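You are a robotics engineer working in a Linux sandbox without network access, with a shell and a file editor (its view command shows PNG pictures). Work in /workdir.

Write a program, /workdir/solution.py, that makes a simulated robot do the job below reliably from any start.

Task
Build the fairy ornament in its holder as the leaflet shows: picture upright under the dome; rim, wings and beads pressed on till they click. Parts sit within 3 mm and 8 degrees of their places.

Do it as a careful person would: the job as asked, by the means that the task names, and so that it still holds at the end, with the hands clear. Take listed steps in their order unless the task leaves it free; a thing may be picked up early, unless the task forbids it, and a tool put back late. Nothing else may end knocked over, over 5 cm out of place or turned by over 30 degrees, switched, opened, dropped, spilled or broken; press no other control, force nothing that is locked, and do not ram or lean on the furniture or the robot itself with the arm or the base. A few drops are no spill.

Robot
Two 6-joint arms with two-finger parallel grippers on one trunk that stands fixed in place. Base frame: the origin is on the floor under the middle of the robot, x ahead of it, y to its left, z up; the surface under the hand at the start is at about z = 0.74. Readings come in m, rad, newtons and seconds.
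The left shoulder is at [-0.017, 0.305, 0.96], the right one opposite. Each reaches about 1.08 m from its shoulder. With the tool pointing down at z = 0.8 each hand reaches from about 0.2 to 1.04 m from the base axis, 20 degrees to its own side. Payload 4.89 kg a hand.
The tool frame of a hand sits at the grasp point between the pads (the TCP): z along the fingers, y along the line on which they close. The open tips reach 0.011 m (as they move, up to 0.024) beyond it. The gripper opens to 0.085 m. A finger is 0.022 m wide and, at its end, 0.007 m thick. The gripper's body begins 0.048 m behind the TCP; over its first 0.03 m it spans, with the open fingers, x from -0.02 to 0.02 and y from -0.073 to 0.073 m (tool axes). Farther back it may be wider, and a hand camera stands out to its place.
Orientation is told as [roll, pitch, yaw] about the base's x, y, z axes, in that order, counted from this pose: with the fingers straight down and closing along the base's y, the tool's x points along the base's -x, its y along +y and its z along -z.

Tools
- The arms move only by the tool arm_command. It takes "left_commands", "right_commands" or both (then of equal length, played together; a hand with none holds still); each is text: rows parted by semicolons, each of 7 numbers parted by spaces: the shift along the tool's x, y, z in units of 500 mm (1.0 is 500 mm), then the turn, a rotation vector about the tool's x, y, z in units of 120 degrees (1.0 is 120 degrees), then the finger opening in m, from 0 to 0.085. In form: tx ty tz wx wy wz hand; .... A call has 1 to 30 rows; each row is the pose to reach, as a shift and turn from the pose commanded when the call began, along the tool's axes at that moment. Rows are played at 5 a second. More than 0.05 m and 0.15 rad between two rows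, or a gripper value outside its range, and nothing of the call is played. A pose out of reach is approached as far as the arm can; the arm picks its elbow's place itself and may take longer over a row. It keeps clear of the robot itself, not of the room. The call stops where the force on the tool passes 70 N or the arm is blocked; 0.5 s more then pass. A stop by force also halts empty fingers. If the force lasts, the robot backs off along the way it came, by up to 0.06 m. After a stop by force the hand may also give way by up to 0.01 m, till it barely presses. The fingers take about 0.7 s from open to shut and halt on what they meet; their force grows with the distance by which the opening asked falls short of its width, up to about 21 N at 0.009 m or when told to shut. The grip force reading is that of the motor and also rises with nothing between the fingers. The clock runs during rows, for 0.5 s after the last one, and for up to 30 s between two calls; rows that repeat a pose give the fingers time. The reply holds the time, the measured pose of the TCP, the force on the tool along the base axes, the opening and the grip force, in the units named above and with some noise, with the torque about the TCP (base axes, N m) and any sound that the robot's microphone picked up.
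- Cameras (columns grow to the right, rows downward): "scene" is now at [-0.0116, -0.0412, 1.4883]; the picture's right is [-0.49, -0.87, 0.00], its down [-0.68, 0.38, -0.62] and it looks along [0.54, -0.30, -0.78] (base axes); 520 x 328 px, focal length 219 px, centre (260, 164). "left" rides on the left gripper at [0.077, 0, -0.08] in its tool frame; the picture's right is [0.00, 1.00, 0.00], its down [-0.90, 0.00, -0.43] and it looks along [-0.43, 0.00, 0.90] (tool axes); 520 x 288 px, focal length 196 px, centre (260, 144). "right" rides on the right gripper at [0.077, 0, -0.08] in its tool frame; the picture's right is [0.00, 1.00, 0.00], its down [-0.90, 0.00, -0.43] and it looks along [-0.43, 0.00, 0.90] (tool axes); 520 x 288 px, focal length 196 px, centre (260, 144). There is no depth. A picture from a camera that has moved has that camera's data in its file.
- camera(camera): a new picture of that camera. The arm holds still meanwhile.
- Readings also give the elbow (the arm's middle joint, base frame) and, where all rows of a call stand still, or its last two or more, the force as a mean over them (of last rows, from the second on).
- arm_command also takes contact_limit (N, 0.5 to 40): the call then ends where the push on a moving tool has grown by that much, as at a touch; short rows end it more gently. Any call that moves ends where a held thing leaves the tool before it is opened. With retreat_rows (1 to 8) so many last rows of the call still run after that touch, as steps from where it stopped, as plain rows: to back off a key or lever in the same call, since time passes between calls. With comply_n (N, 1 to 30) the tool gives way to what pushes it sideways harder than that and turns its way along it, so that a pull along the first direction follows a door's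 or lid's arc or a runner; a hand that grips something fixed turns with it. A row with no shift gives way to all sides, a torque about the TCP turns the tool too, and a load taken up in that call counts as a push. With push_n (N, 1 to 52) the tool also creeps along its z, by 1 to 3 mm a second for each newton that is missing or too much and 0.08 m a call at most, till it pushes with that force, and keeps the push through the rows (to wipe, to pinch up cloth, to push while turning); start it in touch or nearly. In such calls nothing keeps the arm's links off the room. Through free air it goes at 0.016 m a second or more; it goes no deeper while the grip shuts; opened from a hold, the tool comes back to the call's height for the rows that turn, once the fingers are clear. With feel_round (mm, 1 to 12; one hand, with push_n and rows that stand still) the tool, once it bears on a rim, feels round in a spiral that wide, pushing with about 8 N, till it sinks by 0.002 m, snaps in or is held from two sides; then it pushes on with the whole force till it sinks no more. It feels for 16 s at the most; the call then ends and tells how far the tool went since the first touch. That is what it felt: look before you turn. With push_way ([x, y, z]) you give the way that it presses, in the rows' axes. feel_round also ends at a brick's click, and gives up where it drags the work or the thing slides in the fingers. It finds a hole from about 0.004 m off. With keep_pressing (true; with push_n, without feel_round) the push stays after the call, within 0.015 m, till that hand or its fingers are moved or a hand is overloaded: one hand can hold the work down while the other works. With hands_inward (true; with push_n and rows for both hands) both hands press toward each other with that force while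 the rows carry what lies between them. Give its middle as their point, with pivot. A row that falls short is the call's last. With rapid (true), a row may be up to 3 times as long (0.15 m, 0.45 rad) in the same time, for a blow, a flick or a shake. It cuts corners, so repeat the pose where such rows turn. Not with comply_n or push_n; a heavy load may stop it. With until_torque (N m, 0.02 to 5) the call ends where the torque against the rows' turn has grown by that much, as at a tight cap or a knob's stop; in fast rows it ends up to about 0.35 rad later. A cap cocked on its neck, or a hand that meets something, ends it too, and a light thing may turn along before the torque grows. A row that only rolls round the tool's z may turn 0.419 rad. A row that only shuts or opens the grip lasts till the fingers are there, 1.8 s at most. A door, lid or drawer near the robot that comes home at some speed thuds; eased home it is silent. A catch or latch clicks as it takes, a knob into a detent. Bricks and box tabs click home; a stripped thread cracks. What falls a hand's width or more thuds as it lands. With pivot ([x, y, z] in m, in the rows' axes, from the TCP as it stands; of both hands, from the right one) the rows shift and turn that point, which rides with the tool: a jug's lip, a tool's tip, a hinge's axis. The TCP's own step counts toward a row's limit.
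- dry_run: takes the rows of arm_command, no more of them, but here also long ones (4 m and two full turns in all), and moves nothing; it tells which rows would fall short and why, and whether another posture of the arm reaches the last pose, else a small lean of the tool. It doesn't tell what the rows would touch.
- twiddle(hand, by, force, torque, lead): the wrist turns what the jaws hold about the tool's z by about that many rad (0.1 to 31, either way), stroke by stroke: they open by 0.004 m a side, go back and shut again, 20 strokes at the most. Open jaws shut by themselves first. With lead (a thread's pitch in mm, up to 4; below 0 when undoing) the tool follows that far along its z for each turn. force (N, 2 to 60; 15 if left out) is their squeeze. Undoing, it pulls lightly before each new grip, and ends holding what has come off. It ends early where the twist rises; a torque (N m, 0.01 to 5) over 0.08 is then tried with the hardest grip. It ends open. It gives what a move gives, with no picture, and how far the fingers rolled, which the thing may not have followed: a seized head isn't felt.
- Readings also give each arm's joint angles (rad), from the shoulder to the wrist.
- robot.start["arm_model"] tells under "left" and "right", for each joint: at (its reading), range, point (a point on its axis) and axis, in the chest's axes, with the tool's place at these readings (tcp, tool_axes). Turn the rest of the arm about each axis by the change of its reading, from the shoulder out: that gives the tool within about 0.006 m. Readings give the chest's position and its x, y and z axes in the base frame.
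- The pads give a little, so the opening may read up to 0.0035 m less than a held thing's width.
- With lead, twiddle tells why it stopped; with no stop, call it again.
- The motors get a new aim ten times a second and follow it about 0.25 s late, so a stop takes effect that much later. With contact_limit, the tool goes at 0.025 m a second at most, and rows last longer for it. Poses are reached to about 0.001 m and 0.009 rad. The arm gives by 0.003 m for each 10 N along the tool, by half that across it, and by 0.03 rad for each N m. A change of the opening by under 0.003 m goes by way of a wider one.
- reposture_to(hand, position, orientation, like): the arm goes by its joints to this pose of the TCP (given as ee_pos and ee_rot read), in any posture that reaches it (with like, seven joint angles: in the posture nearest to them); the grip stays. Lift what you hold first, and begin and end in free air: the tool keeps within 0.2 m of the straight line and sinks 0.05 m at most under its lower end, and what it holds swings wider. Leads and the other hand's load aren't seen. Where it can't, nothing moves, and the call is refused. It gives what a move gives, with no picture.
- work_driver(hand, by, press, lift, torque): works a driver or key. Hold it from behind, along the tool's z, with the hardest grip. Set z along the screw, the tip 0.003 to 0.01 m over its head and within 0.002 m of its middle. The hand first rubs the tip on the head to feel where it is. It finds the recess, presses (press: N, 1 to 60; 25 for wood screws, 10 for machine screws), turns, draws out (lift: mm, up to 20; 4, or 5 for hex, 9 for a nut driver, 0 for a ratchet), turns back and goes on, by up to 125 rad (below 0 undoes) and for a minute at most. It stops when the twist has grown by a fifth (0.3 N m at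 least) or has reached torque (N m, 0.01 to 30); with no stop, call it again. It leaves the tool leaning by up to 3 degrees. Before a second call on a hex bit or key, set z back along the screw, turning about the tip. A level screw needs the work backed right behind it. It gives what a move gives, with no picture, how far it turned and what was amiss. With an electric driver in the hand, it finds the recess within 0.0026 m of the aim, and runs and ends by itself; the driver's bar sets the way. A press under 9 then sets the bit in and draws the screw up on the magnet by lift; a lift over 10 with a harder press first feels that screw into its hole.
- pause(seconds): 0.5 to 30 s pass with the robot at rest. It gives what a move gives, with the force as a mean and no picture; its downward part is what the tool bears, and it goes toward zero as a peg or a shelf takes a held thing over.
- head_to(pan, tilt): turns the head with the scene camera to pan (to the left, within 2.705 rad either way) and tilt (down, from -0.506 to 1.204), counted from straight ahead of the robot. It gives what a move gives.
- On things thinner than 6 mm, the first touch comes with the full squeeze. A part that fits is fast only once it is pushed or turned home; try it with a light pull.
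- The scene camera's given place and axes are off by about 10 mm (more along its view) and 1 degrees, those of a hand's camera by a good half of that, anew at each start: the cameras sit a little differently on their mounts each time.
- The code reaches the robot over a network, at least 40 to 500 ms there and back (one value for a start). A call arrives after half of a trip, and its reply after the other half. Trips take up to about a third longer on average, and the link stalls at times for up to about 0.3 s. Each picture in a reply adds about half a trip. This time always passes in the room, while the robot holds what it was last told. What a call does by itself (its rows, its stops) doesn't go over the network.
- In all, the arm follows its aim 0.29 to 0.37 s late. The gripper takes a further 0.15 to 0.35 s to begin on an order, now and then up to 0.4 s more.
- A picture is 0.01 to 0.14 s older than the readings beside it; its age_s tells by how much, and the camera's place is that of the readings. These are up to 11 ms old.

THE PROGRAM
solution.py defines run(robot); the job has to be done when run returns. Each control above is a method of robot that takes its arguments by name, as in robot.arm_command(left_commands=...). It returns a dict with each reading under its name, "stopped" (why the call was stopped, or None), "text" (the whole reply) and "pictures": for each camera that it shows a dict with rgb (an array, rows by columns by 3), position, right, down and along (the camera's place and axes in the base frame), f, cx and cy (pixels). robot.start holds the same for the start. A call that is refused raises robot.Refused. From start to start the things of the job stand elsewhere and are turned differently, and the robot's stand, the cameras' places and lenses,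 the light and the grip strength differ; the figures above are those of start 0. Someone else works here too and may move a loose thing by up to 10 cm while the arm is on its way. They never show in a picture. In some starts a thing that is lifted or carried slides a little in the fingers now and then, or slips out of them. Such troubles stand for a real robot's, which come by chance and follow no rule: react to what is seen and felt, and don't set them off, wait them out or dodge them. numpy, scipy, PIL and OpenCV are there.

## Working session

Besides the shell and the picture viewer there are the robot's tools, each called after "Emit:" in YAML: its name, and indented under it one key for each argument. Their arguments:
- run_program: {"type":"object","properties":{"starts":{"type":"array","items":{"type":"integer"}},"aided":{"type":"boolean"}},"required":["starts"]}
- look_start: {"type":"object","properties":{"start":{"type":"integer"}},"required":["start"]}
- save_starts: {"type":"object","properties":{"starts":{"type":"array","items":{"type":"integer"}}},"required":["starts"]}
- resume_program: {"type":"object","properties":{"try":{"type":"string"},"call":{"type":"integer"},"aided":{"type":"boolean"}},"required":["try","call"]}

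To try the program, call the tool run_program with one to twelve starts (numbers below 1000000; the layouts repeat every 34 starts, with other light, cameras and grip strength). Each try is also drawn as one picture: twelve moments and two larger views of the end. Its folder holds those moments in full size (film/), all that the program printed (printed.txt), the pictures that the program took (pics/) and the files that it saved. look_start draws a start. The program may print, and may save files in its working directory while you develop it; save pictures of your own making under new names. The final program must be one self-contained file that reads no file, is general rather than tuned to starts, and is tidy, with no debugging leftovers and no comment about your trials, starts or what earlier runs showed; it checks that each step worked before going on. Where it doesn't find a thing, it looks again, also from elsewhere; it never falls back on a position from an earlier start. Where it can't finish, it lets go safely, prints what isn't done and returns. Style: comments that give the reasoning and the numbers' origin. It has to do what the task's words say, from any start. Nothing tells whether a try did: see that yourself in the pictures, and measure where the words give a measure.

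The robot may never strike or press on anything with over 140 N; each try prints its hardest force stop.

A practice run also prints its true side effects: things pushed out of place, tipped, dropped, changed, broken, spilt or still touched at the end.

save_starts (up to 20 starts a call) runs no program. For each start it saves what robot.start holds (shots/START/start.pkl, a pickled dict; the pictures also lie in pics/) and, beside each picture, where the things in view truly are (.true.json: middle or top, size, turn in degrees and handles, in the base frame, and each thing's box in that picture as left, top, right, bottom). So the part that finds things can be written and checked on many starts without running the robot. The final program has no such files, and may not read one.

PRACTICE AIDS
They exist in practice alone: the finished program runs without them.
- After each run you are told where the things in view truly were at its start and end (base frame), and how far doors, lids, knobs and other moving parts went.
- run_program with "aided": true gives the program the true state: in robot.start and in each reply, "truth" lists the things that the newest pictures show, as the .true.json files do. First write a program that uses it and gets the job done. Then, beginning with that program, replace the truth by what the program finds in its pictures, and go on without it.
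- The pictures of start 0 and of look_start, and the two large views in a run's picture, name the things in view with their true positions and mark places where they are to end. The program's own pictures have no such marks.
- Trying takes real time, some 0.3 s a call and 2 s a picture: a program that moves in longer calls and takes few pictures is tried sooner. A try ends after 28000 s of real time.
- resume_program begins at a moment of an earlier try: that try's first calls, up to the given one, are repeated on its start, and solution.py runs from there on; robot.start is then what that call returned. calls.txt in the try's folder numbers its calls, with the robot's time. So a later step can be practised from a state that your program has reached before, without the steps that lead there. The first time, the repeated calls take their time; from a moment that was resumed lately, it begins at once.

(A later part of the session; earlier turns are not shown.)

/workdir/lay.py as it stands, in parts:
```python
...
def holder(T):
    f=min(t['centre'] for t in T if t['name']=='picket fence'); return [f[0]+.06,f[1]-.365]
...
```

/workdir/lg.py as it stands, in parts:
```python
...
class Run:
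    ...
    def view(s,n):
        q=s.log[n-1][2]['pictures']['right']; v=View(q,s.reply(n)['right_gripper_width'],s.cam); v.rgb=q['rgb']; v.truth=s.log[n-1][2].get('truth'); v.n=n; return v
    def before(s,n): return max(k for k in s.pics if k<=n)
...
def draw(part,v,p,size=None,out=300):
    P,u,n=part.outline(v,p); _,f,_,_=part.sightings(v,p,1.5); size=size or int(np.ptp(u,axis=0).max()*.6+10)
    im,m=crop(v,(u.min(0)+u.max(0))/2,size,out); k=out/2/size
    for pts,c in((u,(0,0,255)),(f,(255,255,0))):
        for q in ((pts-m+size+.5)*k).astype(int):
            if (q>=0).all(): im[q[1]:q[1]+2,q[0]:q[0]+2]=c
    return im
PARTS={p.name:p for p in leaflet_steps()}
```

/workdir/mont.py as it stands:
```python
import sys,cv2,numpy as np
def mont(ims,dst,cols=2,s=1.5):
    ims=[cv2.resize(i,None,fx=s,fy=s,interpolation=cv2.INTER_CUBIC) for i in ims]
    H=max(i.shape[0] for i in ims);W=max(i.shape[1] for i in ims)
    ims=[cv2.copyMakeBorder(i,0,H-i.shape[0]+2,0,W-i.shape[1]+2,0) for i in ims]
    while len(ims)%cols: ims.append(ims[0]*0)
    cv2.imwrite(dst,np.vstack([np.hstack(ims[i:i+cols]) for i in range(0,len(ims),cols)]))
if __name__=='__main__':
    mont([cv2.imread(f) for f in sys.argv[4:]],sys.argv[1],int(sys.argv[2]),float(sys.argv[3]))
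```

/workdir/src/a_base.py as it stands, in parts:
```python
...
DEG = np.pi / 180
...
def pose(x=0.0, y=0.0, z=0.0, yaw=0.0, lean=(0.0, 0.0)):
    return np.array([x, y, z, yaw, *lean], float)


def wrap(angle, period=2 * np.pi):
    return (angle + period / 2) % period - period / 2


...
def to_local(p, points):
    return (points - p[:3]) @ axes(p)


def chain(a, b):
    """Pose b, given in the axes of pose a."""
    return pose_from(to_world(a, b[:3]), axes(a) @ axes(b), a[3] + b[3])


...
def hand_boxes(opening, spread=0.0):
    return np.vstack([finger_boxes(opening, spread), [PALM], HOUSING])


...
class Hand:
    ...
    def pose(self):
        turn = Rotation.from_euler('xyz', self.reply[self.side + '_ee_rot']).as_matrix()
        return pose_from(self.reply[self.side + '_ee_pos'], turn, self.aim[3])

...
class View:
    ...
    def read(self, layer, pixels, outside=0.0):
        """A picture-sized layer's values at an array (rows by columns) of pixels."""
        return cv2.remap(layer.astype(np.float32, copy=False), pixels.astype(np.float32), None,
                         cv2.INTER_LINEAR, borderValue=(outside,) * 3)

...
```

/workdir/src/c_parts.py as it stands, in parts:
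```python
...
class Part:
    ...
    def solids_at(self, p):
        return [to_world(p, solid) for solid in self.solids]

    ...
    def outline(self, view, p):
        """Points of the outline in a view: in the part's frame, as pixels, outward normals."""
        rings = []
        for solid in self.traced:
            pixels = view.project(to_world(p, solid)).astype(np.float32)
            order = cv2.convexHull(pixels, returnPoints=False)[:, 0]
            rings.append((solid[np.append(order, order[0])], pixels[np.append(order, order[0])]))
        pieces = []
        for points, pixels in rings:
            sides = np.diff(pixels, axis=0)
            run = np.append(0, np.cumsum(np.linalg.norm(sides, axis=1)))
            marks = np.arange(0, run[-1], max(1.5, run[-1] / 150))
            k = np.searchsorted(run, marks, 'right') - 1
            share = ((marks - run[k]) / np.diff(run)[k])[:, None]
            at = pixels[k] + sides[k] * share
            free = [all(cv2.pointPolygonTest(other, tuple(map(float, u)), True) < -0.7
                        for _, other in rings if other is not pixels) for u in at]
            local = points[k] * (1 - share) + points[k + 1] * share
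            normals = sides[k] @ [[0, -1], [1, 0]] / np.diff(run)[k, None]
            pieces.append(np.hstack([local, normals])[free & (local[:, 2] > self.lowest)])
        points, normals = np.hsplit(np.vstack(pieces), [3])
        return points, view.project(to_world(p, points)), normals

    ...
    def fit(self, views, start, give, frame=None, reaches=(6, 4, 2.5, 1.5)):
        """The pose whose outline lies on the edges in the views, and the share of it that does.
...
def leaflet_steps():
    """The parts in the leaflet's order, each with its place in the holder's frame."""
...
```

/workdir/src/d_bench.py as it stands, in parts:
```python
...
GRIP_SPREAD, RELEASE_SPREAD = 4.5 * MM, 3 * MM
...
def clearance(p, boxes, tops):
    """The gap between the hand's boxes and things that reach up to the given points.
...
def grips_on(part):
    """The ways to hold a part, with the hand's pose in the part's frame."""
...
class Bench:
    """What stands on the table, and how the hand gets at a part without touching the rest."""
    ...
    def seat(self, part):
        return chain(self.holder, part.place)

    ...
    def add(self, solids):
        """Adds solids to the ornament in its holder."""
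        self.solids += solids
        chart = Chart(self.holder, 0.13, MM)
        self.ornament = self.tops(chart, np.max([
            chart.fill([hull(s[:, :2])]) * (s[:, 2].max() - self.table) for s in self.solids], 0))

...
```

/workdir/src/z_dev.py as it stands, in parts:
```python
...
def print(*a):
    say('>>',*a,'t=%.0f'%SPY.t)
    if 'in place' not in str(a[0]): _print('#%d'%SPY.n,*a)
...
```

Emit:
run_program:
  starts: [36,41,86,55,57,65]

```text
start 36: the program ran to its end; ended at 638 s after 345 calls; force stops 0; side effects: none; picture: runs/011_start36/film.png
truly, at the start (base frame, m): dusted clay oval middle [0.811, -0.246, 0.761], turned -73.0 degrees; glass dome middle [0.908, -0.25, 0.746], turned -140.0 degrees; brass rim middle [0.599, -0.276, 0.747], turned 136.0 degrees; purple wing middle [0.908, -0.72, 0.746], turned 69.0 degrees; pink wing middle [0.887, -0.076, 0.746], turned 72.0 degrees; green wing middle [0.654, -0.393, 0.746], turned 100.0 degrees; yellow wing middle [0.946, -0.419, 0.746], turned -93.0 degrees; pearl bead middle [0.932, -0.342, 0.747], turned 81.0 degrees; pearl bead middle [0.861, -0.45, 0.747], turned 57.0 degrees; pearl bead middle [0.761, -0.471, 0.747], turned 59.0 degrees; window wall middle [0.752, 0.095, 0.771], turned -93.0 degrees; picket fence middle [0.75, -0.005, 0.757], turned -85.0 degrees; ornament back middle [0.809, -0.37, 0.764], turned -90.0 degrees; plain wall middle [0.752, 0.19, 0.771], turned -86.0 degrees; picket fence middle [0.81, -0.005, 0.757], turned -94.0 degrees; window wall middle [0.822, 0.095, 0.771], turned -84.0 degrees
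truly, at the end (base frame, m): dusted clay oval middle [0.809, -0.37, 0.764], turned -90.0 degrees; glass dome middle [0.809, -0.37, 0.773], turned -90.0 degrees; brass rim middle [0.81, -0.37, 0.768], turned 91.0 degrees; purple wing middle [0.845, -0.435, 0.767], turned -87.0 degrees; pink wing middle [0.844, -0.304, 0.767], turned -90.0 degrees; green wing middle [0.776, -0.425, 0.767], turned -89.0 degrees; yellow wing middle [0.776, -0.314, 0.767], turned -91.0 degrees; pearl bead middle [0.741, -0.37, 0.768], turned 79.0 degrees; pearl bead middle [0.857, -0.37, 0.768], turned 64.0 degrees; pearl bead middle [0.763, -0.37, 0.768], turned 57.0 degrees; ornament back middle [0.808, -0.37, 0.764], turned -90.0 degrees; drying rest middle [0.809, -0.209, 0.749], turned -85.0 degrees; leaflet middle [1.114, -0.402, 0.873], turned -90.0 degrees; picket fence middle [0.75, -0.005, 0.757], turned -85.0 degrees; picket fence middle [0.81, -0.005, 0.757], turned -94.0 degrees; signpost middle [0.884, 0.016, 0.765], turned -100.0 degrees
calls 345 t 637.5 cpu 91 left 0

start 41: the program ran to its end; ended at 506 s after 257 calls; force stops 0; side effects: none; picture: runs/011_start41/film.png
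truly, at the start (base frame, m): dusted clay oval middle [0.441, -0.206, 0.761], turned -73.0 degrees; glass dome middle [0.715, -0.059, 0.752], turned 62.0 degrees; brass rim middle [0.693, -0.264, 0.747], turned -164.0 degrees; purple wing middle [0.625, -0.112, 0.746], turned 112.0 degrees; pink wing middle [0.707, -0.11, 0.746], turned 92.0 degrees; green wing middle [0.592, -0.606, 0.746], turned 47.0 degrees; yellow wing middle [0.429, -0.64, 0.746], turned -98.0 degrees; pearl bead middle [0.633, -0.46, 0.747], turned 51.0 degrees; pearl bead middle [0.44, -0.487, 0.747], turned 94.0 degrees; pearl bead middle [0.529, -0.201, 0.747], turned -101.0 degrees; picket fence middle [0.56, 0.045, 0.757], turned -94.0 degrees; signpost middle [0.634, 0.066, 0.765], turned -100.0 degrees; picket fence middle [0.5, 0.045, 0.757], turned -85.0 degrees; drying rest middle [0.438, -0.169, 0.749], turned -85.0 degrees; window wall middle [0.572, 0.145, 0.771], turned -84.0 degrees; ornament back middle [0.559, -0.32, 0.764], turned -90.0 degrees
truly, at the end (base frame, m): dusted clay oval middle [0.559, -0.32, 0.764], turned -89.0 degrees; glass dome middle [0.559, -0.32, 0.773], turned 90.0 degrees; brass rim middle [0.56, -0.32, 0.768], turned -89.0 degrees; purple wing middle [0.592, -0.387, 0.767], turned -94.0 degrees; pink wing middle [0.594, -0.254, 0.767], turned -89.0 degrees; green wing middle [0.526, -0.375, 0.767], turned -90.0 degrees; yellow wing middle [0.526, -0.265, 0.767], turned -90.0 degrees; pearl bead middle [0.607, -0.32, 0.768], turned 50.0 degrees; pearl bead middle [0.491, -0.32, 0.768], turned 95.0 degrees; pearl bead middle [0.513, -0.32, 0.768], turned -99.0 degrees; ornament back middle [0.558, -0.32, 0.764], turned -90.0 degrees; drying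 rest middle [0.438, -0.169, 0.749], turned -85.0 degrees; leaflet middle [0.869, -0.32, 0.873], turned -90.0 degrees; plain wall middle [0.502, 0.24, 0.771], turned -86.0 degrees; picket fence middle [0.5, 0.045, 0.757], turned -85.0 degrees; picket fence middle [0.56, 0.045, 0.757], turned -94.0 degrees
calls 257 t 505.9 cpu 55 left 0

start 86: the program ran to its end; ended at 636 s after 336 calls; force stops 0; side effects: none; picture: runs/011_start86/film.png
truly, at the start (base frame, m): dusted clay oval middle [0.808, -0.146, 0.761], turned -72.0 degrees; brass rim middle [0.946, -0.053, 0.747], turned -131.0 degrees; purple wing middle [0.763, -0.706, 0.746], turned 40.0 degrees; pink wing middle [0.619, -0.259, 0.746], turned 8.0 degrees; green wing middle [0.955, -0.332, 0.746], turned 95.0 degrees; yellow wing middle [0.662, -0.414, 0.746], turned 125.0 degrees; pearl bead middle [0.941, -0.473, 0.747], turned 142.0 degrees; pearl bead middle [0.648, -0.322, 0.747], turned 87.0 degrees; pearl bead middle [0.723, -0.209, 0.747], turned 34.0 degrees; picket fence middle [0.75, 0.045, 0.757], turned -85.0 degrees; window wall middle [0.752, 0.145, 0.771], turned -93.0 degrees; picket fence middle [0.81, 0.045, 0.757], turned -94.0 degrees; plain wall middle [0.752, 0.24, 0.771], turned -86.0 degrees; window wall middle [0.822, 0.145, 0.771], turned -84.0 degrees; drying rest middle [0.804, -0.109, 0.749], turned -84.0 degrees
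truly, at the end (base frame, m): dusted clay oval middle [0.81, -0.32, 0.764], turned -89.0 degrees; glass dome middle [0.81, -0.32, 0.773], turned -90.0 degrees; brass rim middle [0.81, -0.32, 0.768], turned -90.0 degrees; purple wing middle [0.844, -0.386, 0.767], turned -91.0 degrees; pink wing middle [0.844, -0.254, 0.767], turned -90.0 degrees; green wing middle [0.776, -0.375, 0.767], turned -89.0 degrees; yellow wing middle [0.776, -0.264, 0.767], turned -91.0 degrees; pearl bead middle [0.763, -0.32, 0.768], turned 150.0 degrees; pearl bead middle [0.741, -0.32, 0.768], turned 89.0 degrees; pearl bead middle [0.857, -0.32, 0.768], turned 32.0 degrees; ornament back middle [0.808, -0.32, 0.764], turned -90.0 degrees; drying rest middle [0.804, -0.109, 0.749], turned -84.0 degrees; leaflet middle [1.113, -0.309, 0.873], turned -88.0 degrees; picket fence middle [0.75, 0.045, 0.757], turned -85.0 degrees; picket fence middle [0.81, 0.045, 0.757], turned -94.0 degrees; signpost middle [0.884, 0.066, 0.765], turned -100.0 degrees
#132 the pink wing slipped out of the fingers
#142 the pink wing slipped out of the fingers
#193 the purple wing slipped out of the fingers
calls 336 t 636.0 cpu 78 left 0

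start 55: the program ran to its end; ended at 637 s after 324 calls; force stops 0; side effects: none; picture: runs/011_start55/film.png
truly, at the start (base frame, m): dusted clay oval middle [0.763, -0.176, 0.761], turned -87.0 degrees; glass dome middle [0.984, -0.215, 0.746], turned -121.0 degrees; brass rim middle [0.708, -0.282, 0.747], turned 49.0 degrees; purple wing middle [0.986, -0.351, 0.746], turned -139.0 degrees; pink wing middle [0.876, -0.138, 0.746], turned 81.0 degrees; green wing middle [0.795, -0.408, 0.746], turned 179.0 degrees; yellow wing middle [0.641, -0.574, 0.746], turned -6.0 degrees; pearl bead middle [0.919, -0.435, 0.747], turned -95.0 degrees; pearl bead middle [0.837, -0.635, 0.747], turned 143.0 degrees; pearl bead middle [0.816, -0.59, 0.747], turned -49.0 degrees; picket fence middle [0.8, 0.045, 0.757], turned -85.0 degrees; window wall middle [0.802, 0.145, 0.771], turned -93.0 degrees; drying rest middle [0.769, -0.139, 0.749], turned -99.0 degrees; picket fence middle [0.86, 0.045, 0.757], turned -94.0 degrees; plain wall middle [0.802, 0.24, 0.771], turned -86.0 degrees; window wall middle [0.872, 0.145, 0.771], turned -84.0 degrees
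truly, at the end (base frame, m): dusted clay oval middle [0.86, -0.32, 0.764], turned -89.0 degrees; glass dome middle [0.86, -0.319, 0.773], turned -91.0 degrees; brass rim middle [0.86, -0.32, 0.768], turned 90.0 degrees; purple wing middle [0.663, -0.16, 0.746], turned -29.0 degrees; pink wing middle [0.894, -0.254, 0.767], turned -89.0 degrees; green wing middle [0.795, -0.408, 0.746], turned 179.0 degrees; yellow wing middle [0.641, -0.574, 0.746], turned -6.0 degrees; pearl bead middle [0.671, -0.412, 0.747], turned -95.0 degrees; pearl bead middle [0.837, -0.635, 0.747], turned 143.0 degrees; pearl bead middle [0.816, -0.59, 0.747], turned -49.0 degrees; drying rest middle [0.769, -0.139, 0.749], turned -99.0 degrees; picket fence middle [0.8, 0.045, 0.757], turned -85.0 degrees; ornament back middle [0.859, -0.32, 0.764], turned -90.0 degrees; picket fence middle [0.86, 0.045, 0.757], turned -94.0 degrees; window wall middle [0.802, 0.145, 0.771], turned -93.0 degrees; signpost middle [0.934, 0.066, 0.765], turned -100.0 degrees
#190 the purple wing didn't go home
#216 the purple wing didn't go home
#239 the purple wing didn't go home
#260 the purple wing didn't go home
#282 the purple wing didn't go home
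#301 the fingers didn't close on the purple wing
#312 the purple wing didn't go home
#323 giving up on the purple wing
#324 not done: purple wing, yellow wing, green wing, top bead, upper tail bead, lower tail bead
calls 324 t 637.2 cpu 81 left 6

start 57: the program ran to its end; ended at 489 s after 244 calls; force stops 0; side effects: none; picture: runs/011_start57/film.png
truly, at the start (base frame, m): dusted clay oval middle [0.649, -0.133, 0.761], turned -84.0 degrees; glass dome middle [0.792, -0.237, 0.758], turned -165.0 degrees; brass rim middle [0.745, -0.066, 0.747], turned 106.0 degrees; purple wing middle [0.505, -0.345, 0.746], turned 25.0 degrees; pink wing middle [0.776, -0.256, 0.746], turned 84.0 degrees; green wing middle [0.507, -0.172, 0.746], turned 102.0 degrees; yellow wing middle [0.665, -0.544, 0.746], turned -132.0 degrees; pearl bead middle [0.839, -0.35, 0.747], turned -152.0 degrees; pearl bead middle [0.513, -0.511, 0.747], turned -8.0 degrees; pearl bead middle [0.711, -0.455, 0.747], turned -180.0 degrees; picket fence middle [0.6, 0.045, 0.757], turned -85.0 degrees; picket fence middle [0.66, 0.045, 0.757], turned -94.0 degrees; window wall middle [0.602, 0.145, 0.771], turned -93.0 degrees; drying rest middle [0.653, -0.097, 0.749], turned -96.0 degrees; window wall middle [0.672, 0.145, 0.771], turned -84.0 degrees; signpost middle [0.734, 0.066, 0.765], turned -100.0 degrees
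truly, at the end (base frame, m): dusted clay oval middle [0.66, -0.319, 0.764], turned -89.0 degrees; glass dome middle [0.66, -0.32, 0.773], turned -90.0 degrees; brass rim middle [0.66, -0.32, 0.768], turned 90.0 degrees; purple wing middle [0.694, -0.385, 0.767], turned -90.0 degrees; pink wing middle [0.693, -0.253, 0.767], turned -86.0 degrees; green wing middle [0.626, -0.375, 0.767], turned -89.0 degrees; yellow wing middle [0.627, -0.264, 0.767], turned -91.0 degrees; pearl bead middle [0.707, -0.32, 0.768], turned -157.0 degrees; pearl bead middle [0.591, -0.32, 0.768], turned -3.0 degrees; pearl bead middle [0.613, -0.32, 0.768], turned -176.0 degrees; ornament back middle [0.659, -0.32, 0.764], turned -90.0 degrees; drying rest middle [0.653, -0.097, 0.749], turned -96.0 degrees; leaflet middle [0.966, -0.326, 0.873], turned -91.0 degrees; picket fence middle [0.6, 0.045, 0.757], turned -85.0 degrees; picket fence middle [0.66, 0.045, 0.757], turned -94.0 degrees; plain wall middle [0.602, 0.24, 0.771], turned -86.0 degrees
calls 244 t 488.7 cpu 50 left 0

start 65: the program ran to its end; ended at 271 s after 130 calls; force stops 0; side effects: none; picture: runs/011_start65/film.png
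truly, at the start (base frame, m): dusted clay oval middle [0.624, -0.24, 0.761], turned -65.0 degrees; glass dome middle [0.952, -0.001, 0.761], turned 155.0 degrees; brass rim middle [0.926, 0.004, 0.747], turned -112.0 degrees; purple wing middle [0.888, -0.583, 0.746], turned -7.0 degrees; pink wing middle [0.804, -0.035, 0.746], turned -101.0 degrees; green wing middle [0.728, -0.533, 0.746], turned 52.0 degrees; yellow wing middle [0.631, -0.351, 0.746], turned 127.0 degrees; pearl bead middle [0.668, -0.514, 0.747], turned 175.0 degrees; pearl bead middle [0.644, -0.64, 0.747], turned 34.0 degrees; pearl bead middle [0.916, -0.329, 0.747], turned 120.0 degrees; picket fence middle [0.7, 0.045, 0.757], turned -85.0 degrees; window wall middle [0.702, 0.145, 0.771], turned -93.0 degrees; picket fence middle [0.76, 0.045, 0.757], turned -94.0 degrees; window wall middle [0.772, 0.145, 0.771], turned -84.0 degrees; plain wall middle [0.702, 0.24, 0.771], turned -86.0 degrees; drying rest middle [0.616, -0.204, 0.749], turned -77.0 degrees
truly, at the end (base frame, m): dusted clay oval middle [0.759, -0.32, 0.764], turned -91.0 degrees; glass dome middle [0.977, -0.003, 0.754], turned 150.0 degrees; brass rim middle [0.926, 0.004, 0.747], turned -112.0 degrees; purple wing middle [0.888, -0.583, 0.746], turned -7.0 degrees; pink wing middle [0.804, -0.035, 0.746], turned -101.0 degrees; green wing middle [0.728, -0.533, 0.746], turned 52.0 degrees; yellow wing middle [0.631, -0.351, 0.746], turned 127.0 degrees; pearl bead middle [0.668, -0.514, 0.747], turned 175.0 degrees; pearl bead middle [0.916, -0.329, 0.747], turned 120.0 degrees; signpost middle [0.834, 0.066, 0.765], turned -100.0 degrees; picket fence middle [0.76, 0.045, 0.757], turned -94.0 degrees;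 toadstool cap middle [0.915, 0.125, 0.749], turned -90.0 degrees; picket fence middle [0.7, 0.045, 0.757], turned -85.0 degrees; toadstool stem middle [0.84, 0.145, 0.759], turned -90.0 degrees; window wall middle [0.772, 0.145, 0.771], turned -84.0 degrees; leaflet middle [1.062, -0.323, 0.873], turned -92.0 degrees
#61 the fingers didn't close on the dome
#129 giving up on the dome
#130 not done: dome, rim, pink wing, purple wing, yellow wing, green wing, top bead, upper tail bead, lower tail bead
calls 130 t 270.4 cpu 42 left 9
```

```bash
cd /workdir && cat > d.sh <<'E'
#!/bin/bash
# d.sh run from to
awk -v a=$2 -v b=$3 '{if(match($0,/^ *#[0-9]+/)){s=substr($0,RSTART,RLENGTH);gsub(/[ #]/,"",s);n=s+0} if(n>=a&&n<=b)print}' runs/$1/dev.txt | sed 's/ \[[0-9.]*s\]//; s/-0\.0/0/g; s/0\.0\b/0/g; s/|0 0)/)/g; s/^ *//' | grep -v 'q0\.[0-3]' | cut -c1-${4:-170}
E
chmod +x d.sh; ./d.sh 011_start55 165 218; echo; ./d.sh 011_start65 50 70
```

```text
#171 picture
fit purple wing n1 (-8.7 0 -30.2|-45.1|0 16.0) -> (-9.0 0 -30.2|-45.3|0 16.0) q0.92
fit purple wing n1 (-8.7 0 -30.2|-45.1|0 16.0) -> (-8.9 -0.2 -30.7|-45.4|-0.1 16.8) q0.93
#177 TOUCH
lower high -0.1 clicked True w 16.1 off [ 0.2 -0. ]
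#181 picture
fit purple wing n1 (634.3 -160.4 740.2|340) -> (634.6 -162.1 738.8|341.4|0.4 -0.6) q0.99
fit purple wing n1 (626.8 -217.4 740.2|140) -> (627.0 -219.7 739.6|137.8|-4.9 23.8) q0.41
plan pick (634.3 -162.3 768.0|-78.6|0.4 -0.6) w16 final True put (878.6 -362.4 790.4|-60)
#183 picture
fit purple wing n2 (634.6 -162.1 738.8|341.4|0.4 -0.6) -> (634.3 -162.2 739.4|341.3|-1.1 0.6) q0.99
fit purple wing n1 (634.3 -162.2 740.2|341.3) -> (634.1 -162.4 740.2|341.3) q0.97
plan pick (634.1 -162.4 769.4|-78.7) w16 final True put (878.6 -362.4 790.4|-60)
pick held (-0.2 0 -28.2|-300.3|-0.2 0.1) w 15.7
#190 picture
>> the purple wing didn't go home t=388
#192 picture
#199 TOUCH
lower high 0.1 clicked True w 15.1 off [ 0.1 -0.3]
#203 picture
fit purple wing n1 (750.3 -509.4 740.2|60) -> (751.4 -509.4 739.9|59.6|-0.6 1.3) q1.00
plan pick (752.0 -509.1 769.1|-0.4|-0.6 1.3) w16 final True put (878.6 -362.4 790.4|-60)
#205 picture
fit purple wing n2 (751.4 -509.4 739.9|59.6|-0.6 1.3) -> (750.8 -508.8 742.9|59.3|1.0 2.9) q0.98
fit purple wing n1 (750.8 -508.8 740.2|59.3) -> (750.8 -508.7 740.2|59.4) q0.94
plan pick (750.8 -508.7 769.4|-0.6) w16 final True put (878.6 -362.4 790.4|-60)
pick held (0.2 0 -29.4|-300.2|-0.2 -0.2) w 15.2
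#216 picture
fit purple wing n1 (0.2 0 -29.4|-300.2|-0.2 -0.2) -> (0.1 0 -29.4|-300.3|-0.2 -0.2) q0.40
fit purple wing n1 (0.2 0 -29.4|-300.2|-0.2 -0.2) -> (0.1 0 -29.4|-300.4|-0.2 -0.2) q0.45
>> the purple wing didn't go home t=434
#218 picture
fit purple wing n1 (0.2 0 -29.4|-300.2|-0.2 -0.2) -> (0.5 0 -29.4|-300.3|-0.2 -0.2) q0.40
fit purple wing n1 (0.2 0 -29.4|-300.2|-0.2 -0.2) -> (0.4 0 -29.1|-299.0|-0.2 -0.9) q0.45

#52 picture
fit oval n1 (759.8 -320.3 760.8|0.1) -> (759.3 -319.8 760.8|-0.3) q0.48
shows_on_seat True
>> the oval is in place t=117
#54 picture
fit dome n1 (963.3 -1.3 739.8|30) -> (965.2 0.9 740.4|36.6|0.7 4.8) q1.00
fit dome n1 (957.3 -2.8 746.8|30) -> (958.8 -0.9 747.2|38.5|0.9 5.9) q1.00
fit dome n1 (949.8 -4.3 754.8|40) -> (951.4 -2.5 755.1|46.0|0.3 5.7) q1.00
plan pick (956.9 -4.9 773.5|37.2|20.5 -19.5) w42 final False put (832.1 -477.1 765.8|8.5|4.7 -31.7)
#56 picture
fit dome n2 (958.8 -0.9 747.2|38.5|0.9 5.9) -> (947.2 -4.9 759.2|46.1|3.3 8.0) q0.73
fit dome n1 (947.2 -4.9 759.2|46.1|3.3 8.0) -> (947.1 -5.0 759.2|46.1|3.3 8.0) q0.78
plan pick (946.7 -10.7 785.3|43.8|25.8 -14.8) w42 final False put (832.2 -477.9 765.8|16.1|8.9 -30.7)
>> the fingers didn't close on the dome t=140
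#63 picture
#65 picture
#67 picture
#69 picture
```

```bash
cd /workdir && cat > sf.py <<'E'
from lg import *
# sf.py run n1 n2 ... : last fit drawn on each picture ; nF = full picture
R=Run(sys.argv[1]); ims=[]
for a in sys.argv[2:]:
    n=int(a.rstrip('F')); v=R.view(R.before(n)); F=[f for f in R.d['fits'] if f[0]==v.n]
    if a.endswith('F') or not F: im=cv2.resize(v.rgb[...,::-1],None,fx=300/288,fy=300/288)
    else:
        f=max(F[::-1],key=lambda f:f[5]); im=draw(PARTS[f[1]],v,f[3] if f[4] is None else chain(f[4],f[3]))
    im=im.copy(); cv2.putText(im,str(v.n),(3,15),0,.5,(255,255,255),1); ims.append(im)
rows=[[]]
for im in ims:
    if sum(i.shape[1] for i in rows[-1])+im.shape[1]>1500: rows.append([])
    rows[-1].append(im)
mont([np.hstack(r) for r in rows],'v/a.png',1,1)
E
python3 sf.py 011_start55 190 216 239; cp v/a.png v/b.png; python3 sf.py 011_start65 54 56 63F 54F 56F
```

```text
(no output)
```

View /workdir/v/b.png

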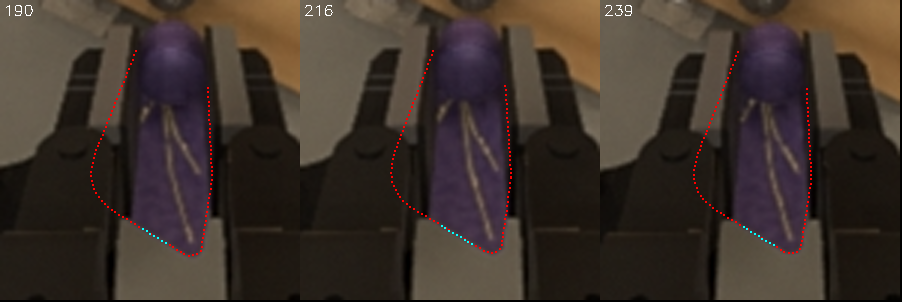

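View /workdir/v/a.png

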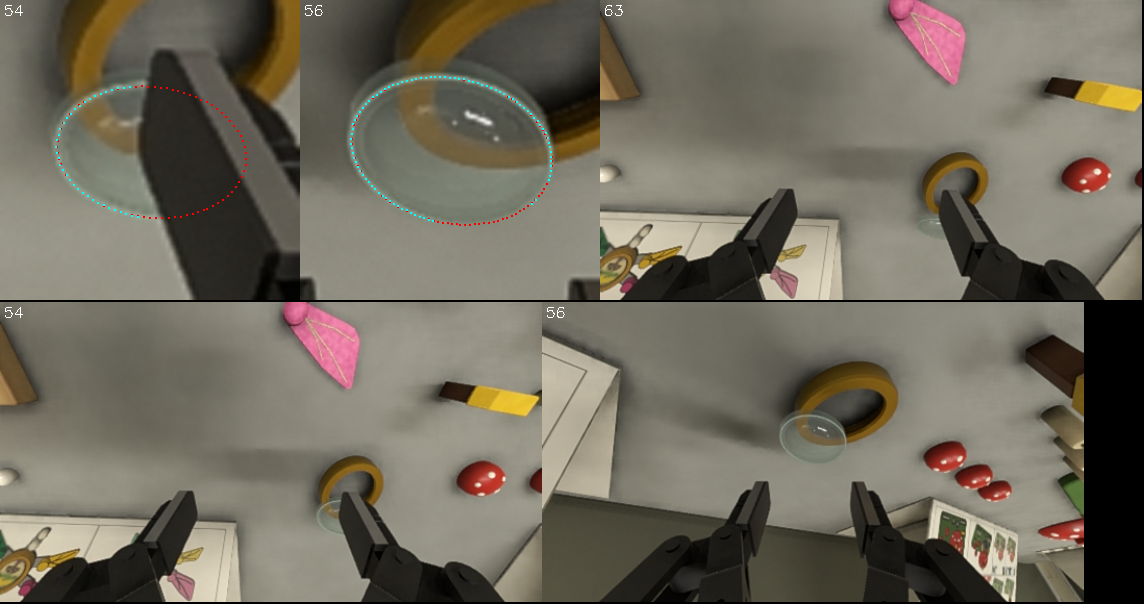

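```bash
cd /workdir && ./d.sh 011_start86 128 160 230 | grep -v 'n2\|plan'; echo ...; ./d.sh 011_start86 188 212 230| grep -v 'n2\|plan'; echo; grep -h -A9 'pick held' runs/011_start41/dev.txt | grep -A8 -B2 'fit purple' | cut -c1-150 | head -12;  grep -h -A9 'pick held' runs/011_start57/dev.txt | grep -A8 -B2 'fit pink' | cut -c1-150 | head -12; grep -h 'lower high' runs/011*/dev.txt | awk '$3>1.5' | cut -c1-100
```

```text
#132 stopped in row 3 (right hand): the held thing left the tool; the commanded pose is now the measured one
>> the pink wing slipped out of the fingers t=255
#134 picture
fit pink wing n1 (664.5 -279.3 739.9|80) -> (660.7 -279.6 737.6|74.6|-0.9 2.9) q0.99
fit pink wing n1 (612.0 -258.3 739.9|280) -> (610.2 -255.0 739.2|279.8|-16.5 17.9) q0.41
#136 picture
fit pink wing n1 (660.3 -280.7 739.9|73.9) -> (660.6 -280.9 739.9|74.0) q1.00
pick held (-0.7 0 -29.9|-240.4|0.2 -0.2) w 15.6
#142 stopped in row 13 (right hand): the held thing left the tool; the commanded pose is now the measured one
>> the pink wing slipped out of the fingers t=275
#144 picture
fit pink wing n1 (735.7 -253.2 739.9|310) -> (734.3 -254.2 740|313.6|-2.7 2.4) q0.98
#146 picture
fit pink wing n1 (737.3 -252.7 739.9|310) -> (734.5 -255.7 740.8|312.4|-0.5 -2.8) q0.92
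fit pink wing n1 (786.8 -227.2 739.9|150) -> (787.4 -223.6 738.4|153.9|-24.9 -17.4) q0.41
#148 picture
fit pink wing n1 (734.9 -255.9 739.9|313.1) -> (735.6 -254.6 739.9|313.6) q0.63
pick held (-4.5 0 -29.2|-135.0|0.1 0.2) w 15.9
#155 picture
fit pink wing n1 (-4.5 0 -29.2|-135.0|0.1 0.2) -> (-4.6 -0.4 -29.2|-134.3|0.1 0.2) q0.72
fit pink wing n1 (-4.5 0 -29.2|-135.0|0.1 0.2) -> (-5.9 -0.2 -27.4|-134.6|-0.9 -0.3) q1.00
#158 TOUCH
lower high 1.7 clicked True w 15.9 off [ 0.3 -0.1]
...
#193 stopped in row 20 (right hand): the held thing left the tool; the commanded pose is now the measured one
>> the purple wing slipped out of the fingers t=381
#195 picture
fit purple wing n1 (802.2 -433.2 739.9|40) -> (803.6 -435.1 735.0|37.3|0.8 -1.2) q0.96
#197 picture
fit purple wing n1 (803.6 -432.1 739.9|40) -> (802.8 -430.9 739.9|37.1|-0.5 0) q0.99
fit purple wing n1 (847.1 -466.6 739.9|200) -> (850.8 -473.1 738.7|193.5|-29.2 5.0) q0.41
#199 picture
fit purple wing n1 (803.0 -430.8 743.5|37.0) -> (802.1 -430.4 743.5|36.8) q0.61
pick held (0.8 0 -29.7|-299.8|0.4 0.3) w 15.2
#209 picture
fit purple wing n1 (0.8 0 -29.7|-299.8|0.4 0.3) -> (-2.4 0 -29.7|-299.0|0.4 0.3) q0.85
fit purple wing n1 (0.8 0 -29.7|-299.8|0.4 0.3) -> (-0.1 0 -30.8|-299.0|0.5 0.9) q0.80

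   pick held (0.7 0.0 -29.1|-105.2|0.3 -0.3) w 15.3 [3.1s]
  #143 picture
   fit purple wing n1 (0.7 0.0 -29.1|-105.2|0.3 -0.3) -> (0.9 0.1 -29.1|-104.8|0.3 -0.3) q0.85 [0.2s]
   fit purple wing n1 (0.7 0.0 -29.1|-105.2|0.3 -0.3) -> (0.9 0.0 -29.2|-105.0|0.5 0.5) q0.86 [0.2s]
    #150 TOUCH
   lower high 6.9 clicked False w 15.3 off [ 0.4 -0.3] [0.0s]
    #151 the right tool went since the first touch: [-0.0013, 0.0023, -0.0068]; heard: snap; stopped in row 3 (right hand): it sank and bears again, o
  #154 picture
   fit purple wing n1 (578.0 -362.8 760.6|-0.0|-0.0 0.0) -> (577.4 -361.3 760.6|-4.0|-0.0 0.0) q0.99 [0.1s]
   shows_on_seat True [0.1s]
--
   pick held (-0.0 0.0 -29.3|-299.8|0.0 -0.2) w 15.1 [1.9s]
   pick held (-0.8 0.0 -29.8|-254.9|0.1 0.3) w 15.2 [3.3s]
  #111 picture
   fit pink wing n1 (-0.8 0.0 -29.8|-254.9|0.1 0.3) -> (-1.3 -0.0 -29.8|-255.0|0.1 0.3) q1.00 [0.1s]
   fit pink wing n1 (-0.8 0.0 -29.8|-254.9|0.1 0.3) -> (-1.4 0.1 -29.8|-254.6|0.0 1.9) q0.99 [0.1s]
    #114 TOUCH
   lower high 5.0 clicked False w 15.2 off [ 0.1 -0.6] [0.0s]
    #115 the right tool went since the first touch: [-0.0004, -0.0003, -0.0007]; heard: snap; stopped in row 3 (right hand): it sank and bears again, 
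  #118 picture
   fit pink wing n1 (678.1 -277.3 760.6|0.0|-0.0 0.0) -> (677.8 -278.5 760.6|3.8|0.0 -0.0) q0.97 [0.1s]
   shows_on_seat True [0.1s]
--
   pick held (-0.1 0.0 -29.6|-300.0|0.1 0.2) w 15.2 [2.7s]
   lower high 4.4 clicked False w 42.0 off [ 0.1 -0.3] [0.0s]
   lower high 9.8 clicked False w 15.8 off [0.7 0.7] [0.0s]
   lower high 5.1 clicked False w 15.4 off [-0.  -0.6] [0.0s]
   lower high 5.9 clicked False w 15.4 off [ 0.1 -0.8] [0.0s]
   lower high 6.9 clicked False w 15.3 off [ 0.4 -0.3] [0.0s]
   lower high 5.4 clicked False w 15.8 off [-0.5  0.5] [0.0s]
   lower high 5.0 clicked False w 15.2 off [ 0.1 -0.6] [0.0s]
   lower high 5.0 clicked False w 15.8 off [ 0.9 -0. ] [0.0s]
   lower high 4.5 clicked False w 42.2 off [-0.  -0.8] [0.0s]
   lower high 1.7 clicked True w 15.9 off [ 0.3 -0.1] [0.0s]
   lower high 10.4 clicked False w 15.2 off [-0.1 -0.3] [0.0s]
   lower high 7.4 clicked False w 14.7 off [-0.1  0.3] [0.0s]
   lower high 5.4 clicked False w 15.0 off [-0.3  0.7] [0.0s]
   lower high 6.4 clicked False w 15.1 off [-0.6 -0.5] [0.0s]
   lower high 4.6 clicked False w 15.2 off [-0.   0.1] [0.0s]
```

```bash
cd /workdir && for f in runs/011*/dev.txt; do grep -B7 -A1 'lower high \(9\.8\|10\.4\|7\.4\|6\.[49]\)' $f | grep 'plan\|lower\|went\|pick held' | cut -c1-150; done; cat > t16.py <<'E'
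from ds import *
b=Bench(pose(.7,-.32,.758)); P=leaflet_steps()
for k,part in enumerate(P):
    if k>=3:
        out=[]
        for a in np.arange(-180,180,15):
            g=[g for g in grips_on(part) if g.lean==0 and g.shift==0 and abs(wrap(g.angle-a*DEG))<.01][0]
            c=clearance(chain(b.seat(part),g.hand),hand_boxes(g.width,RELEASE_SPREAD),b.ornament[b.ornament[:,2]>.7665])
            if c>0 and a>=0: out.append('%d:%.1f'%(a,c*1000))
        print(part.name,*out)
    b.add(part.solids_at(b.seat(part)))
E
python3 t16.py; grep -h 'plan pick' runs/011*/dev.txt runs/010*/dev.txt | grep 'w16 final True' | sed 's/.*put//' | awk -F'|' '{print $2}' | sort -n | uniq -c | tr '\n' ' '
```

```text
   plan pick (653.9 -529.5 771.8|39.5|-0.0 0.0) w16 final True put (828.0 -412.2 789.8|-60.0|-0.0 0.0) [1.0s]
   pick held (0.9 0.0 -28.9|-300.1|-0.2 0.0) w 15.8 [2.7s]
   lower high 9.8 clicked False w 15.8 off [0.7 0.7] [0.0s]
    #210 the right tool went since the first touch: [-0.0013, 0.002, -0.0067]; heard: snap; stopped in row 3 (right hand): it sank and bears again, or
   plan pick (650.1 -128.9 768.8|-52.2|-0.0 -0.0) w16 final True put (578.0 -362.8 789.8|105.0|-0.0 0.0) [1.1s]
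   pick held (0.7 0.0 -29.1|-105.2|0.3 -0.3) w 15.3 [3.1s]
   lower high 6.9 clicked False w 15.3 off [ 0.4 -0.3] [0.0s]
    #151 the right tool went since the first touch: [-0.0013, 0.0023, -0.0068]; heard: snap; stopped in row 3 (right hand): it sank and bears again, o
   plan pick (802.1 -430.4 772.7|-23.2|0.0 0.0) w16 final True put (828.1 -362.4 790.1|-59.9|-0.0 0.0) [1.0s]
   pick held (0.8 0.0 -29.7|-299.8|0.4 0.3) w 15.2 [2.7s]
   lower high 10.4 clicked False w 15.2 off [-0.1 -0.3] [0.0s]
    #214 the right tool went since the first touch: [-0.0016, 0.0042, -0.0069]; stopped in row 3 (right hand): it sank and bears again, or is held fro
   lower high 7.4 clicked False w 14.7 off [-0.1  0.3] [0.0s]
    #224 the right tool went since the first touch: [-0.0023, 0.0042, -0.0072]; heard: snap; stopped in row 3 (right hand): it sank and bears again, o
   plan pick (941.7 -473.3 767.9|-7.1|0.0 0.0) w15 final True put (762.5 -319.9 788.9|0.1|-0.0 0.0) [0.9s]
   pick held (-0.1 0.0 -27.0|0.1|-0.1 0.0) w 15.1 [2.4s]
   lower high 6.4 clicked False w 15.1 off [-0.6 -0.5] [0.0s]
    #310 the right tool went since the first touch: [0.001, 0.0002, -0.0054]; heard: snap; stopped in row 3 (right hand): it sank and bears again, or 
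pink wing 45:1.5 60:4.4 75:4.4 90:3.5 105:0.3
purple wing 75:0.3 90:4.5 105:4.7 120:4.7 135:1.5
yellow wing 90:2.3 105:4.4 120:4.4 135:1.5
green wing 45:1.5 60:4.6 75:4.7 90:2.5
top bead 0:3.4 15:1.5 165:1.6
upper tail bead 0:3.4 15:1.6 165:1.5
lower tail bead 0:4.4 15:2.4 30:0.3 165:2.1
      3 -119.9      12 -105.0       3 -104.9       6 -75.0       2 -74.9      20 -60.0       2 -59.9       2 60.1       6 75.0       4 105.0       2 105.1 
```

```bash
cd /workdir && ./d.sh 011_start41 130 154 | grep 'picture\|n2\|lower'; python3 sf.py 011_start41 135 143 154; cp v/a.png v/b.png; python3 sf.py 011_start86 148 155 199 209;  python3 mont.py v/a.png 1 1 v/b.png v/a.png
```

```text
#131 picture
#133 picture
fit purple wing n2 (650.2 -126.9 736.2|203.2|-0.6 2.3) -> (649.9 -128.9 739.2|202.5|0 2.1) q0.88
#143 picture
lower high 6.9 clicked False w 15.3 off [ 0.4 -0.3]
#154 picture
```

View /workdir/v/a.png

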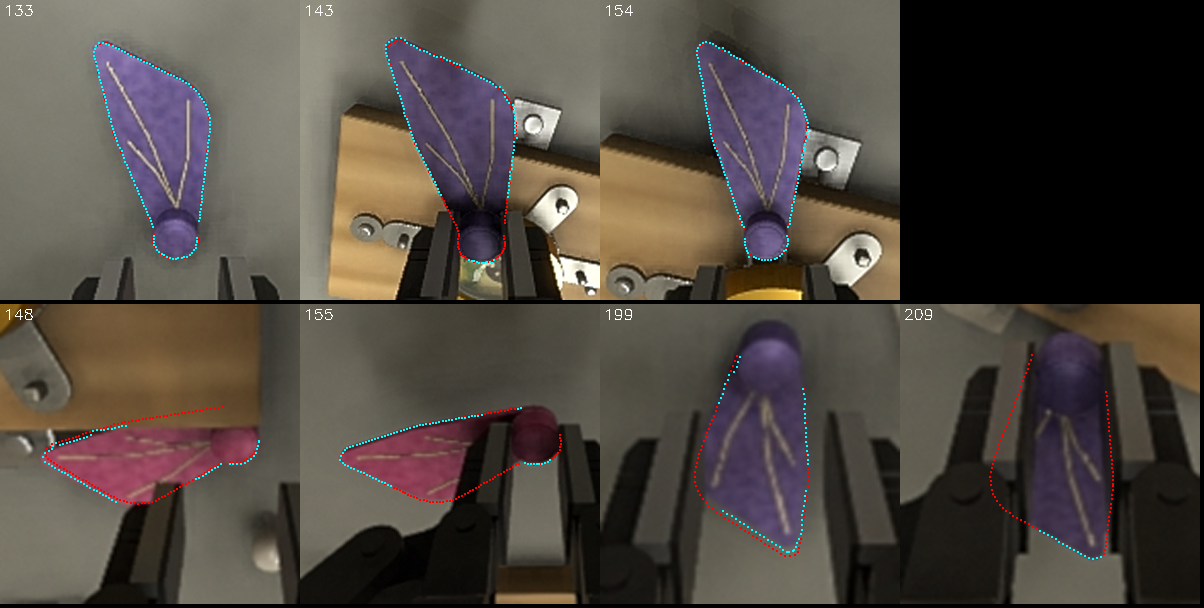

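```bash
cd /workdir && cat > st.py <<'E'
from lg import *
import re
for r in sorted(glob.glob('runs/'+sys.argv[1]+'*')):
    R=Run(r[5:]); out=[]
    for n,name,st,p,fr,q in R.d['fits']:
        seat=chain(R.holder,PARTS[name].place)
        if fr is None and np.abs(st-seat).max()<1e-9:
            h=R.view(n).hand; d=to_local(h,p[:3])-to_local(h,seat[:3]); out.append('%s[%d] %.1f,%.1f/%.0f'%(name[:3],h[3]/DEG,d[0]*1000,d[1]*1000,(p[3]-seat[3])/DEG))
    print(r[5:],(R.holder[:3]*1000).round(1),(R.cam.mount*1000).round(1)); print('   ',*out)
E
python3 st.py 011
```

```text
011_start36 [ 809.8 -369.7  757.6] [ -0.1   7.6   4.9   5.3 -14.9   2.4]
    ova[2] -0.5,0.2/-1 dom[0] -0.9,-0.3/0 rim[1] 0.1,0.3/0 pin[-105] 0.8,-0.2/-0 pur[-60] -0.5,0.9/2 yel[-74] 1.1,-0.0/-0 gre[71] 1.2,0.1/1 top[0] 1.2,-0.4/-0 upp[0] 1.0,-0.5/-0 low[0] 1.1,0.1/-0
011_start41 [ 559.8 -320.3  757.6] [  2.2   1.3 -10.   -8.7   4.3   4.5]
    ova[0] -0.4,0.2/-1 dom[0] -0.2,0.4/0 rim[0] 0.4,0.4/0 pin[-104] 1.0,-0.3/0 pur[105] 1.7,0.2/-4 yel[-60] 0.9,0.1/-0 gre[-104] 0.0,-0.0/0 top[0] 0.5,0.1/0 upp[0] 1.4,-0.4/-0 low[0] 1.2,-0.1/-0
011_start55 [ 860.3 -319.9  758.2] [ 2.1  0.9 13.5 -7.1  1.8  4.3]
    ova[0] 0.1,0.2/-1 dom[-1] 0.0,0.6/-0 rim[0] 0.3,0.1/-1 pin[-105] 0.6,0.1/0
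011_start57 [ 659.9 -319.8  757.6] [ 0.4  2.3  6.3  1.   7.7 -2.9]
    ova[2] -0.2,0.5/-2 dom[0] 0.3,0.0/-0 rim[0] 0.3,-0.2/-0 pin[-105] 1.2,0.1/4 pur[-60] 0.2,0.4/0 yel[108] -0.4,-0.7/-1 gre[-105] -0.2,0.0/0 top[0] -0.0,0.3/0 upp[0] 1.5,0.1/-0 low[0] 1.5,0.2/-0
011_start65 [ 759.8 -320.3  757.8] [ -2.9   3.    5.6  -3.9 -12.5  -4. ]
    ova[-3] -0.5,0.4/-0
011_start86 [ 809.9 -319.9  757.9] [-1.5 -0.6  1.8  5.2  1.9 -2.2]
    ova[3] 1.3,-0.1/-1 dom[0] 0.6,0.1/-0 rim[0] -0.1,0.0/-0 pin[61] 0.1,-0.0/0 pur[-67] -0.7,-0.7/-0 yel[105] -0.3,-0.3/-0 gre[-104] -0.3,0.2/1 top[0] 0.6,-0.1/-0 upp[0] 1.1,-0.1/0 low[0] 1.0,0.3/0
```

```bash
cd /workdir && python3 - <<'E'
c=open('src/c_parts.py').read()
c=c.replace('''        for points, pixels in rings:
            sides''','''        for index, (points, pixels) in enumerate(rings):
            sides''')
c=c.replace('''            free = [all(cv2.pointPolygonTest(other, tuple(map(float, u)), True) < -0.7
                        for _, other in rings if other is not pixels) for u in at]
''','''            # A stretch that two solids share is left to the first of them.
            free = [all(cv2.pointPolygonTest(other, tuple(map(float, u)), True) < np.sign(j - index) / 3
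                        for j, (_, other) in enumerate(rings) if j != index) for u in at]
''')
open('src/c_parts.py','w').write(c)
E
cat > t17.py <<'E'
from lg import *
for r in sorted(glob.glob('runs/011*')):
    R=Run(r[5:]); out=[]; o2=[]; table=R.holder[2]-.018; F=R.d['fits']
    for k,(n,name,st,p,fr,q) in enumerate(F):
        if 'wing' not in name or fr is not None: continue
        part=PARTS[name]; seat=chain(R.holder,part.place)
        if np.abs(st-seat).max()<1e-9:
            v=R.view(n); p,q=part.fit([v],seat,np.array([0.003, 0.003, 1e-4, 0.04, 0.003, 0.003])); h=v.hand; d=to_local(h,p[:3])-to_local(h,seat[:3]); out.append('%s[%d] %.1f,%.1f/%.0f'%(name[:3],h[3]/DEG,d[0]*1000,d[1]*1000,(p[3]-seat[3])/DEG))
        elif k+1<len(F) and F[k+1][0]==n and abs(F[k+1][2][4:]).max()==0 and np.abs(F[k+1][2][:2]-p[:2]).max()==0:
            V=[R.view(R.before(n-1)),R.view(n)]; p2,q2=part.fit(V,st,np.array([.01,.01,.01,.5,.2,.2])); p3,q3=part.fit(V,pose(*p2[:2],table,p2[3]),np.array([.01,.01,1e-5,.5,1e-4,1e-4])); o2.append('%s %.1f>%.1f q%.2f/%.2f'%(name[:3],(p[2]-table)*1000,(p2[2]-table)*1000,q2,q3))
    print(r[5:],*out,sep=' | '); print('    ',*o2,sep=' | ')
E
python3 t17.py
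```

```text
011_start36 | pin[-105] 0.8,-0.1/-0 | pur[-60] 0.0,0.5/3 | yel[-74] 1.1,-0.0/-0 | gre[71] 1.2,0.1/1
     | pin 0.0>-0.1 q0.95/0.86 | pur 3.0>1.2 q0.83/0.80 | yel 0.0>-0.2 q0.99/0.96 | gre 0.0>0.4 q0.98/0.99
011_start41 | pin[-104] 1.0,-0.3/0 | pur[105] 1.7,0.2/-4 | yel[-60] 0.9,0.1/-0 | gre[-104] 0.0,-0.2/1
     | pin 0.0>-0.7 q0.98/0.97 | pur 0.0>-0.2 q0.86/0.72 | yel 0.0>0.4 q1.00/0.99 | gre 0.0>1.0 q0.96/0.96
011_start55 | pin[-105] 0.7,0.2/0
     | pin 0.0>-0.7 q0.99/0.99 | pur 0.0>-1.1 q0.98/0.82 | pur 0.0>0.5 q0.95/0.95 | pur 0.0>0.9 q0.91/0.91 | pur 0.0>1.6 q0.90/0.92 | pur 0.0>0.6 q0.90/0.91 | pur 0.0>0.4 q0.91/0.90 | pur 0.0>0.3 q0.90/0.89
011_start57 | pin[-105] 1.2,0.1/4 | pur[-60] 0.3,0.3/0 | yel[108] -0.2,-0.4/-1 | gre[-105] -0.2,-0.2/0
     | pin 0.0>-0.4 q1.00/1.00 | pur 0.0>0.7 q0.96/0.91 | yel 0.0>0.3 q0.95/0.96 | gre 0.0>-1.3 q0.96/0.95
011_start65
    
011_start86 | pin[61] 0.4,0.0/0 | pur[-67] -1.3,-0.5/-1 | yel[105] 0.0,-0.1/-0 | gre[-104] -0.4,-0.0/1
     | pin 0.0>-0.2 q0.95/0.97 | pin 0.0>0.5 q0.98/0.96 | pin 0.0>8.5 q0.74/0.61 | pin 0.0>1.6 q0.97/0.97 | pur 0.0>0.7 q0.94/0.95 | pur 3.7>0.7 q0.90/0.91 | yel 0.0>-0.7 q0.93/0.93 | gre 0.0>0.1 q0.97/0.97
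```

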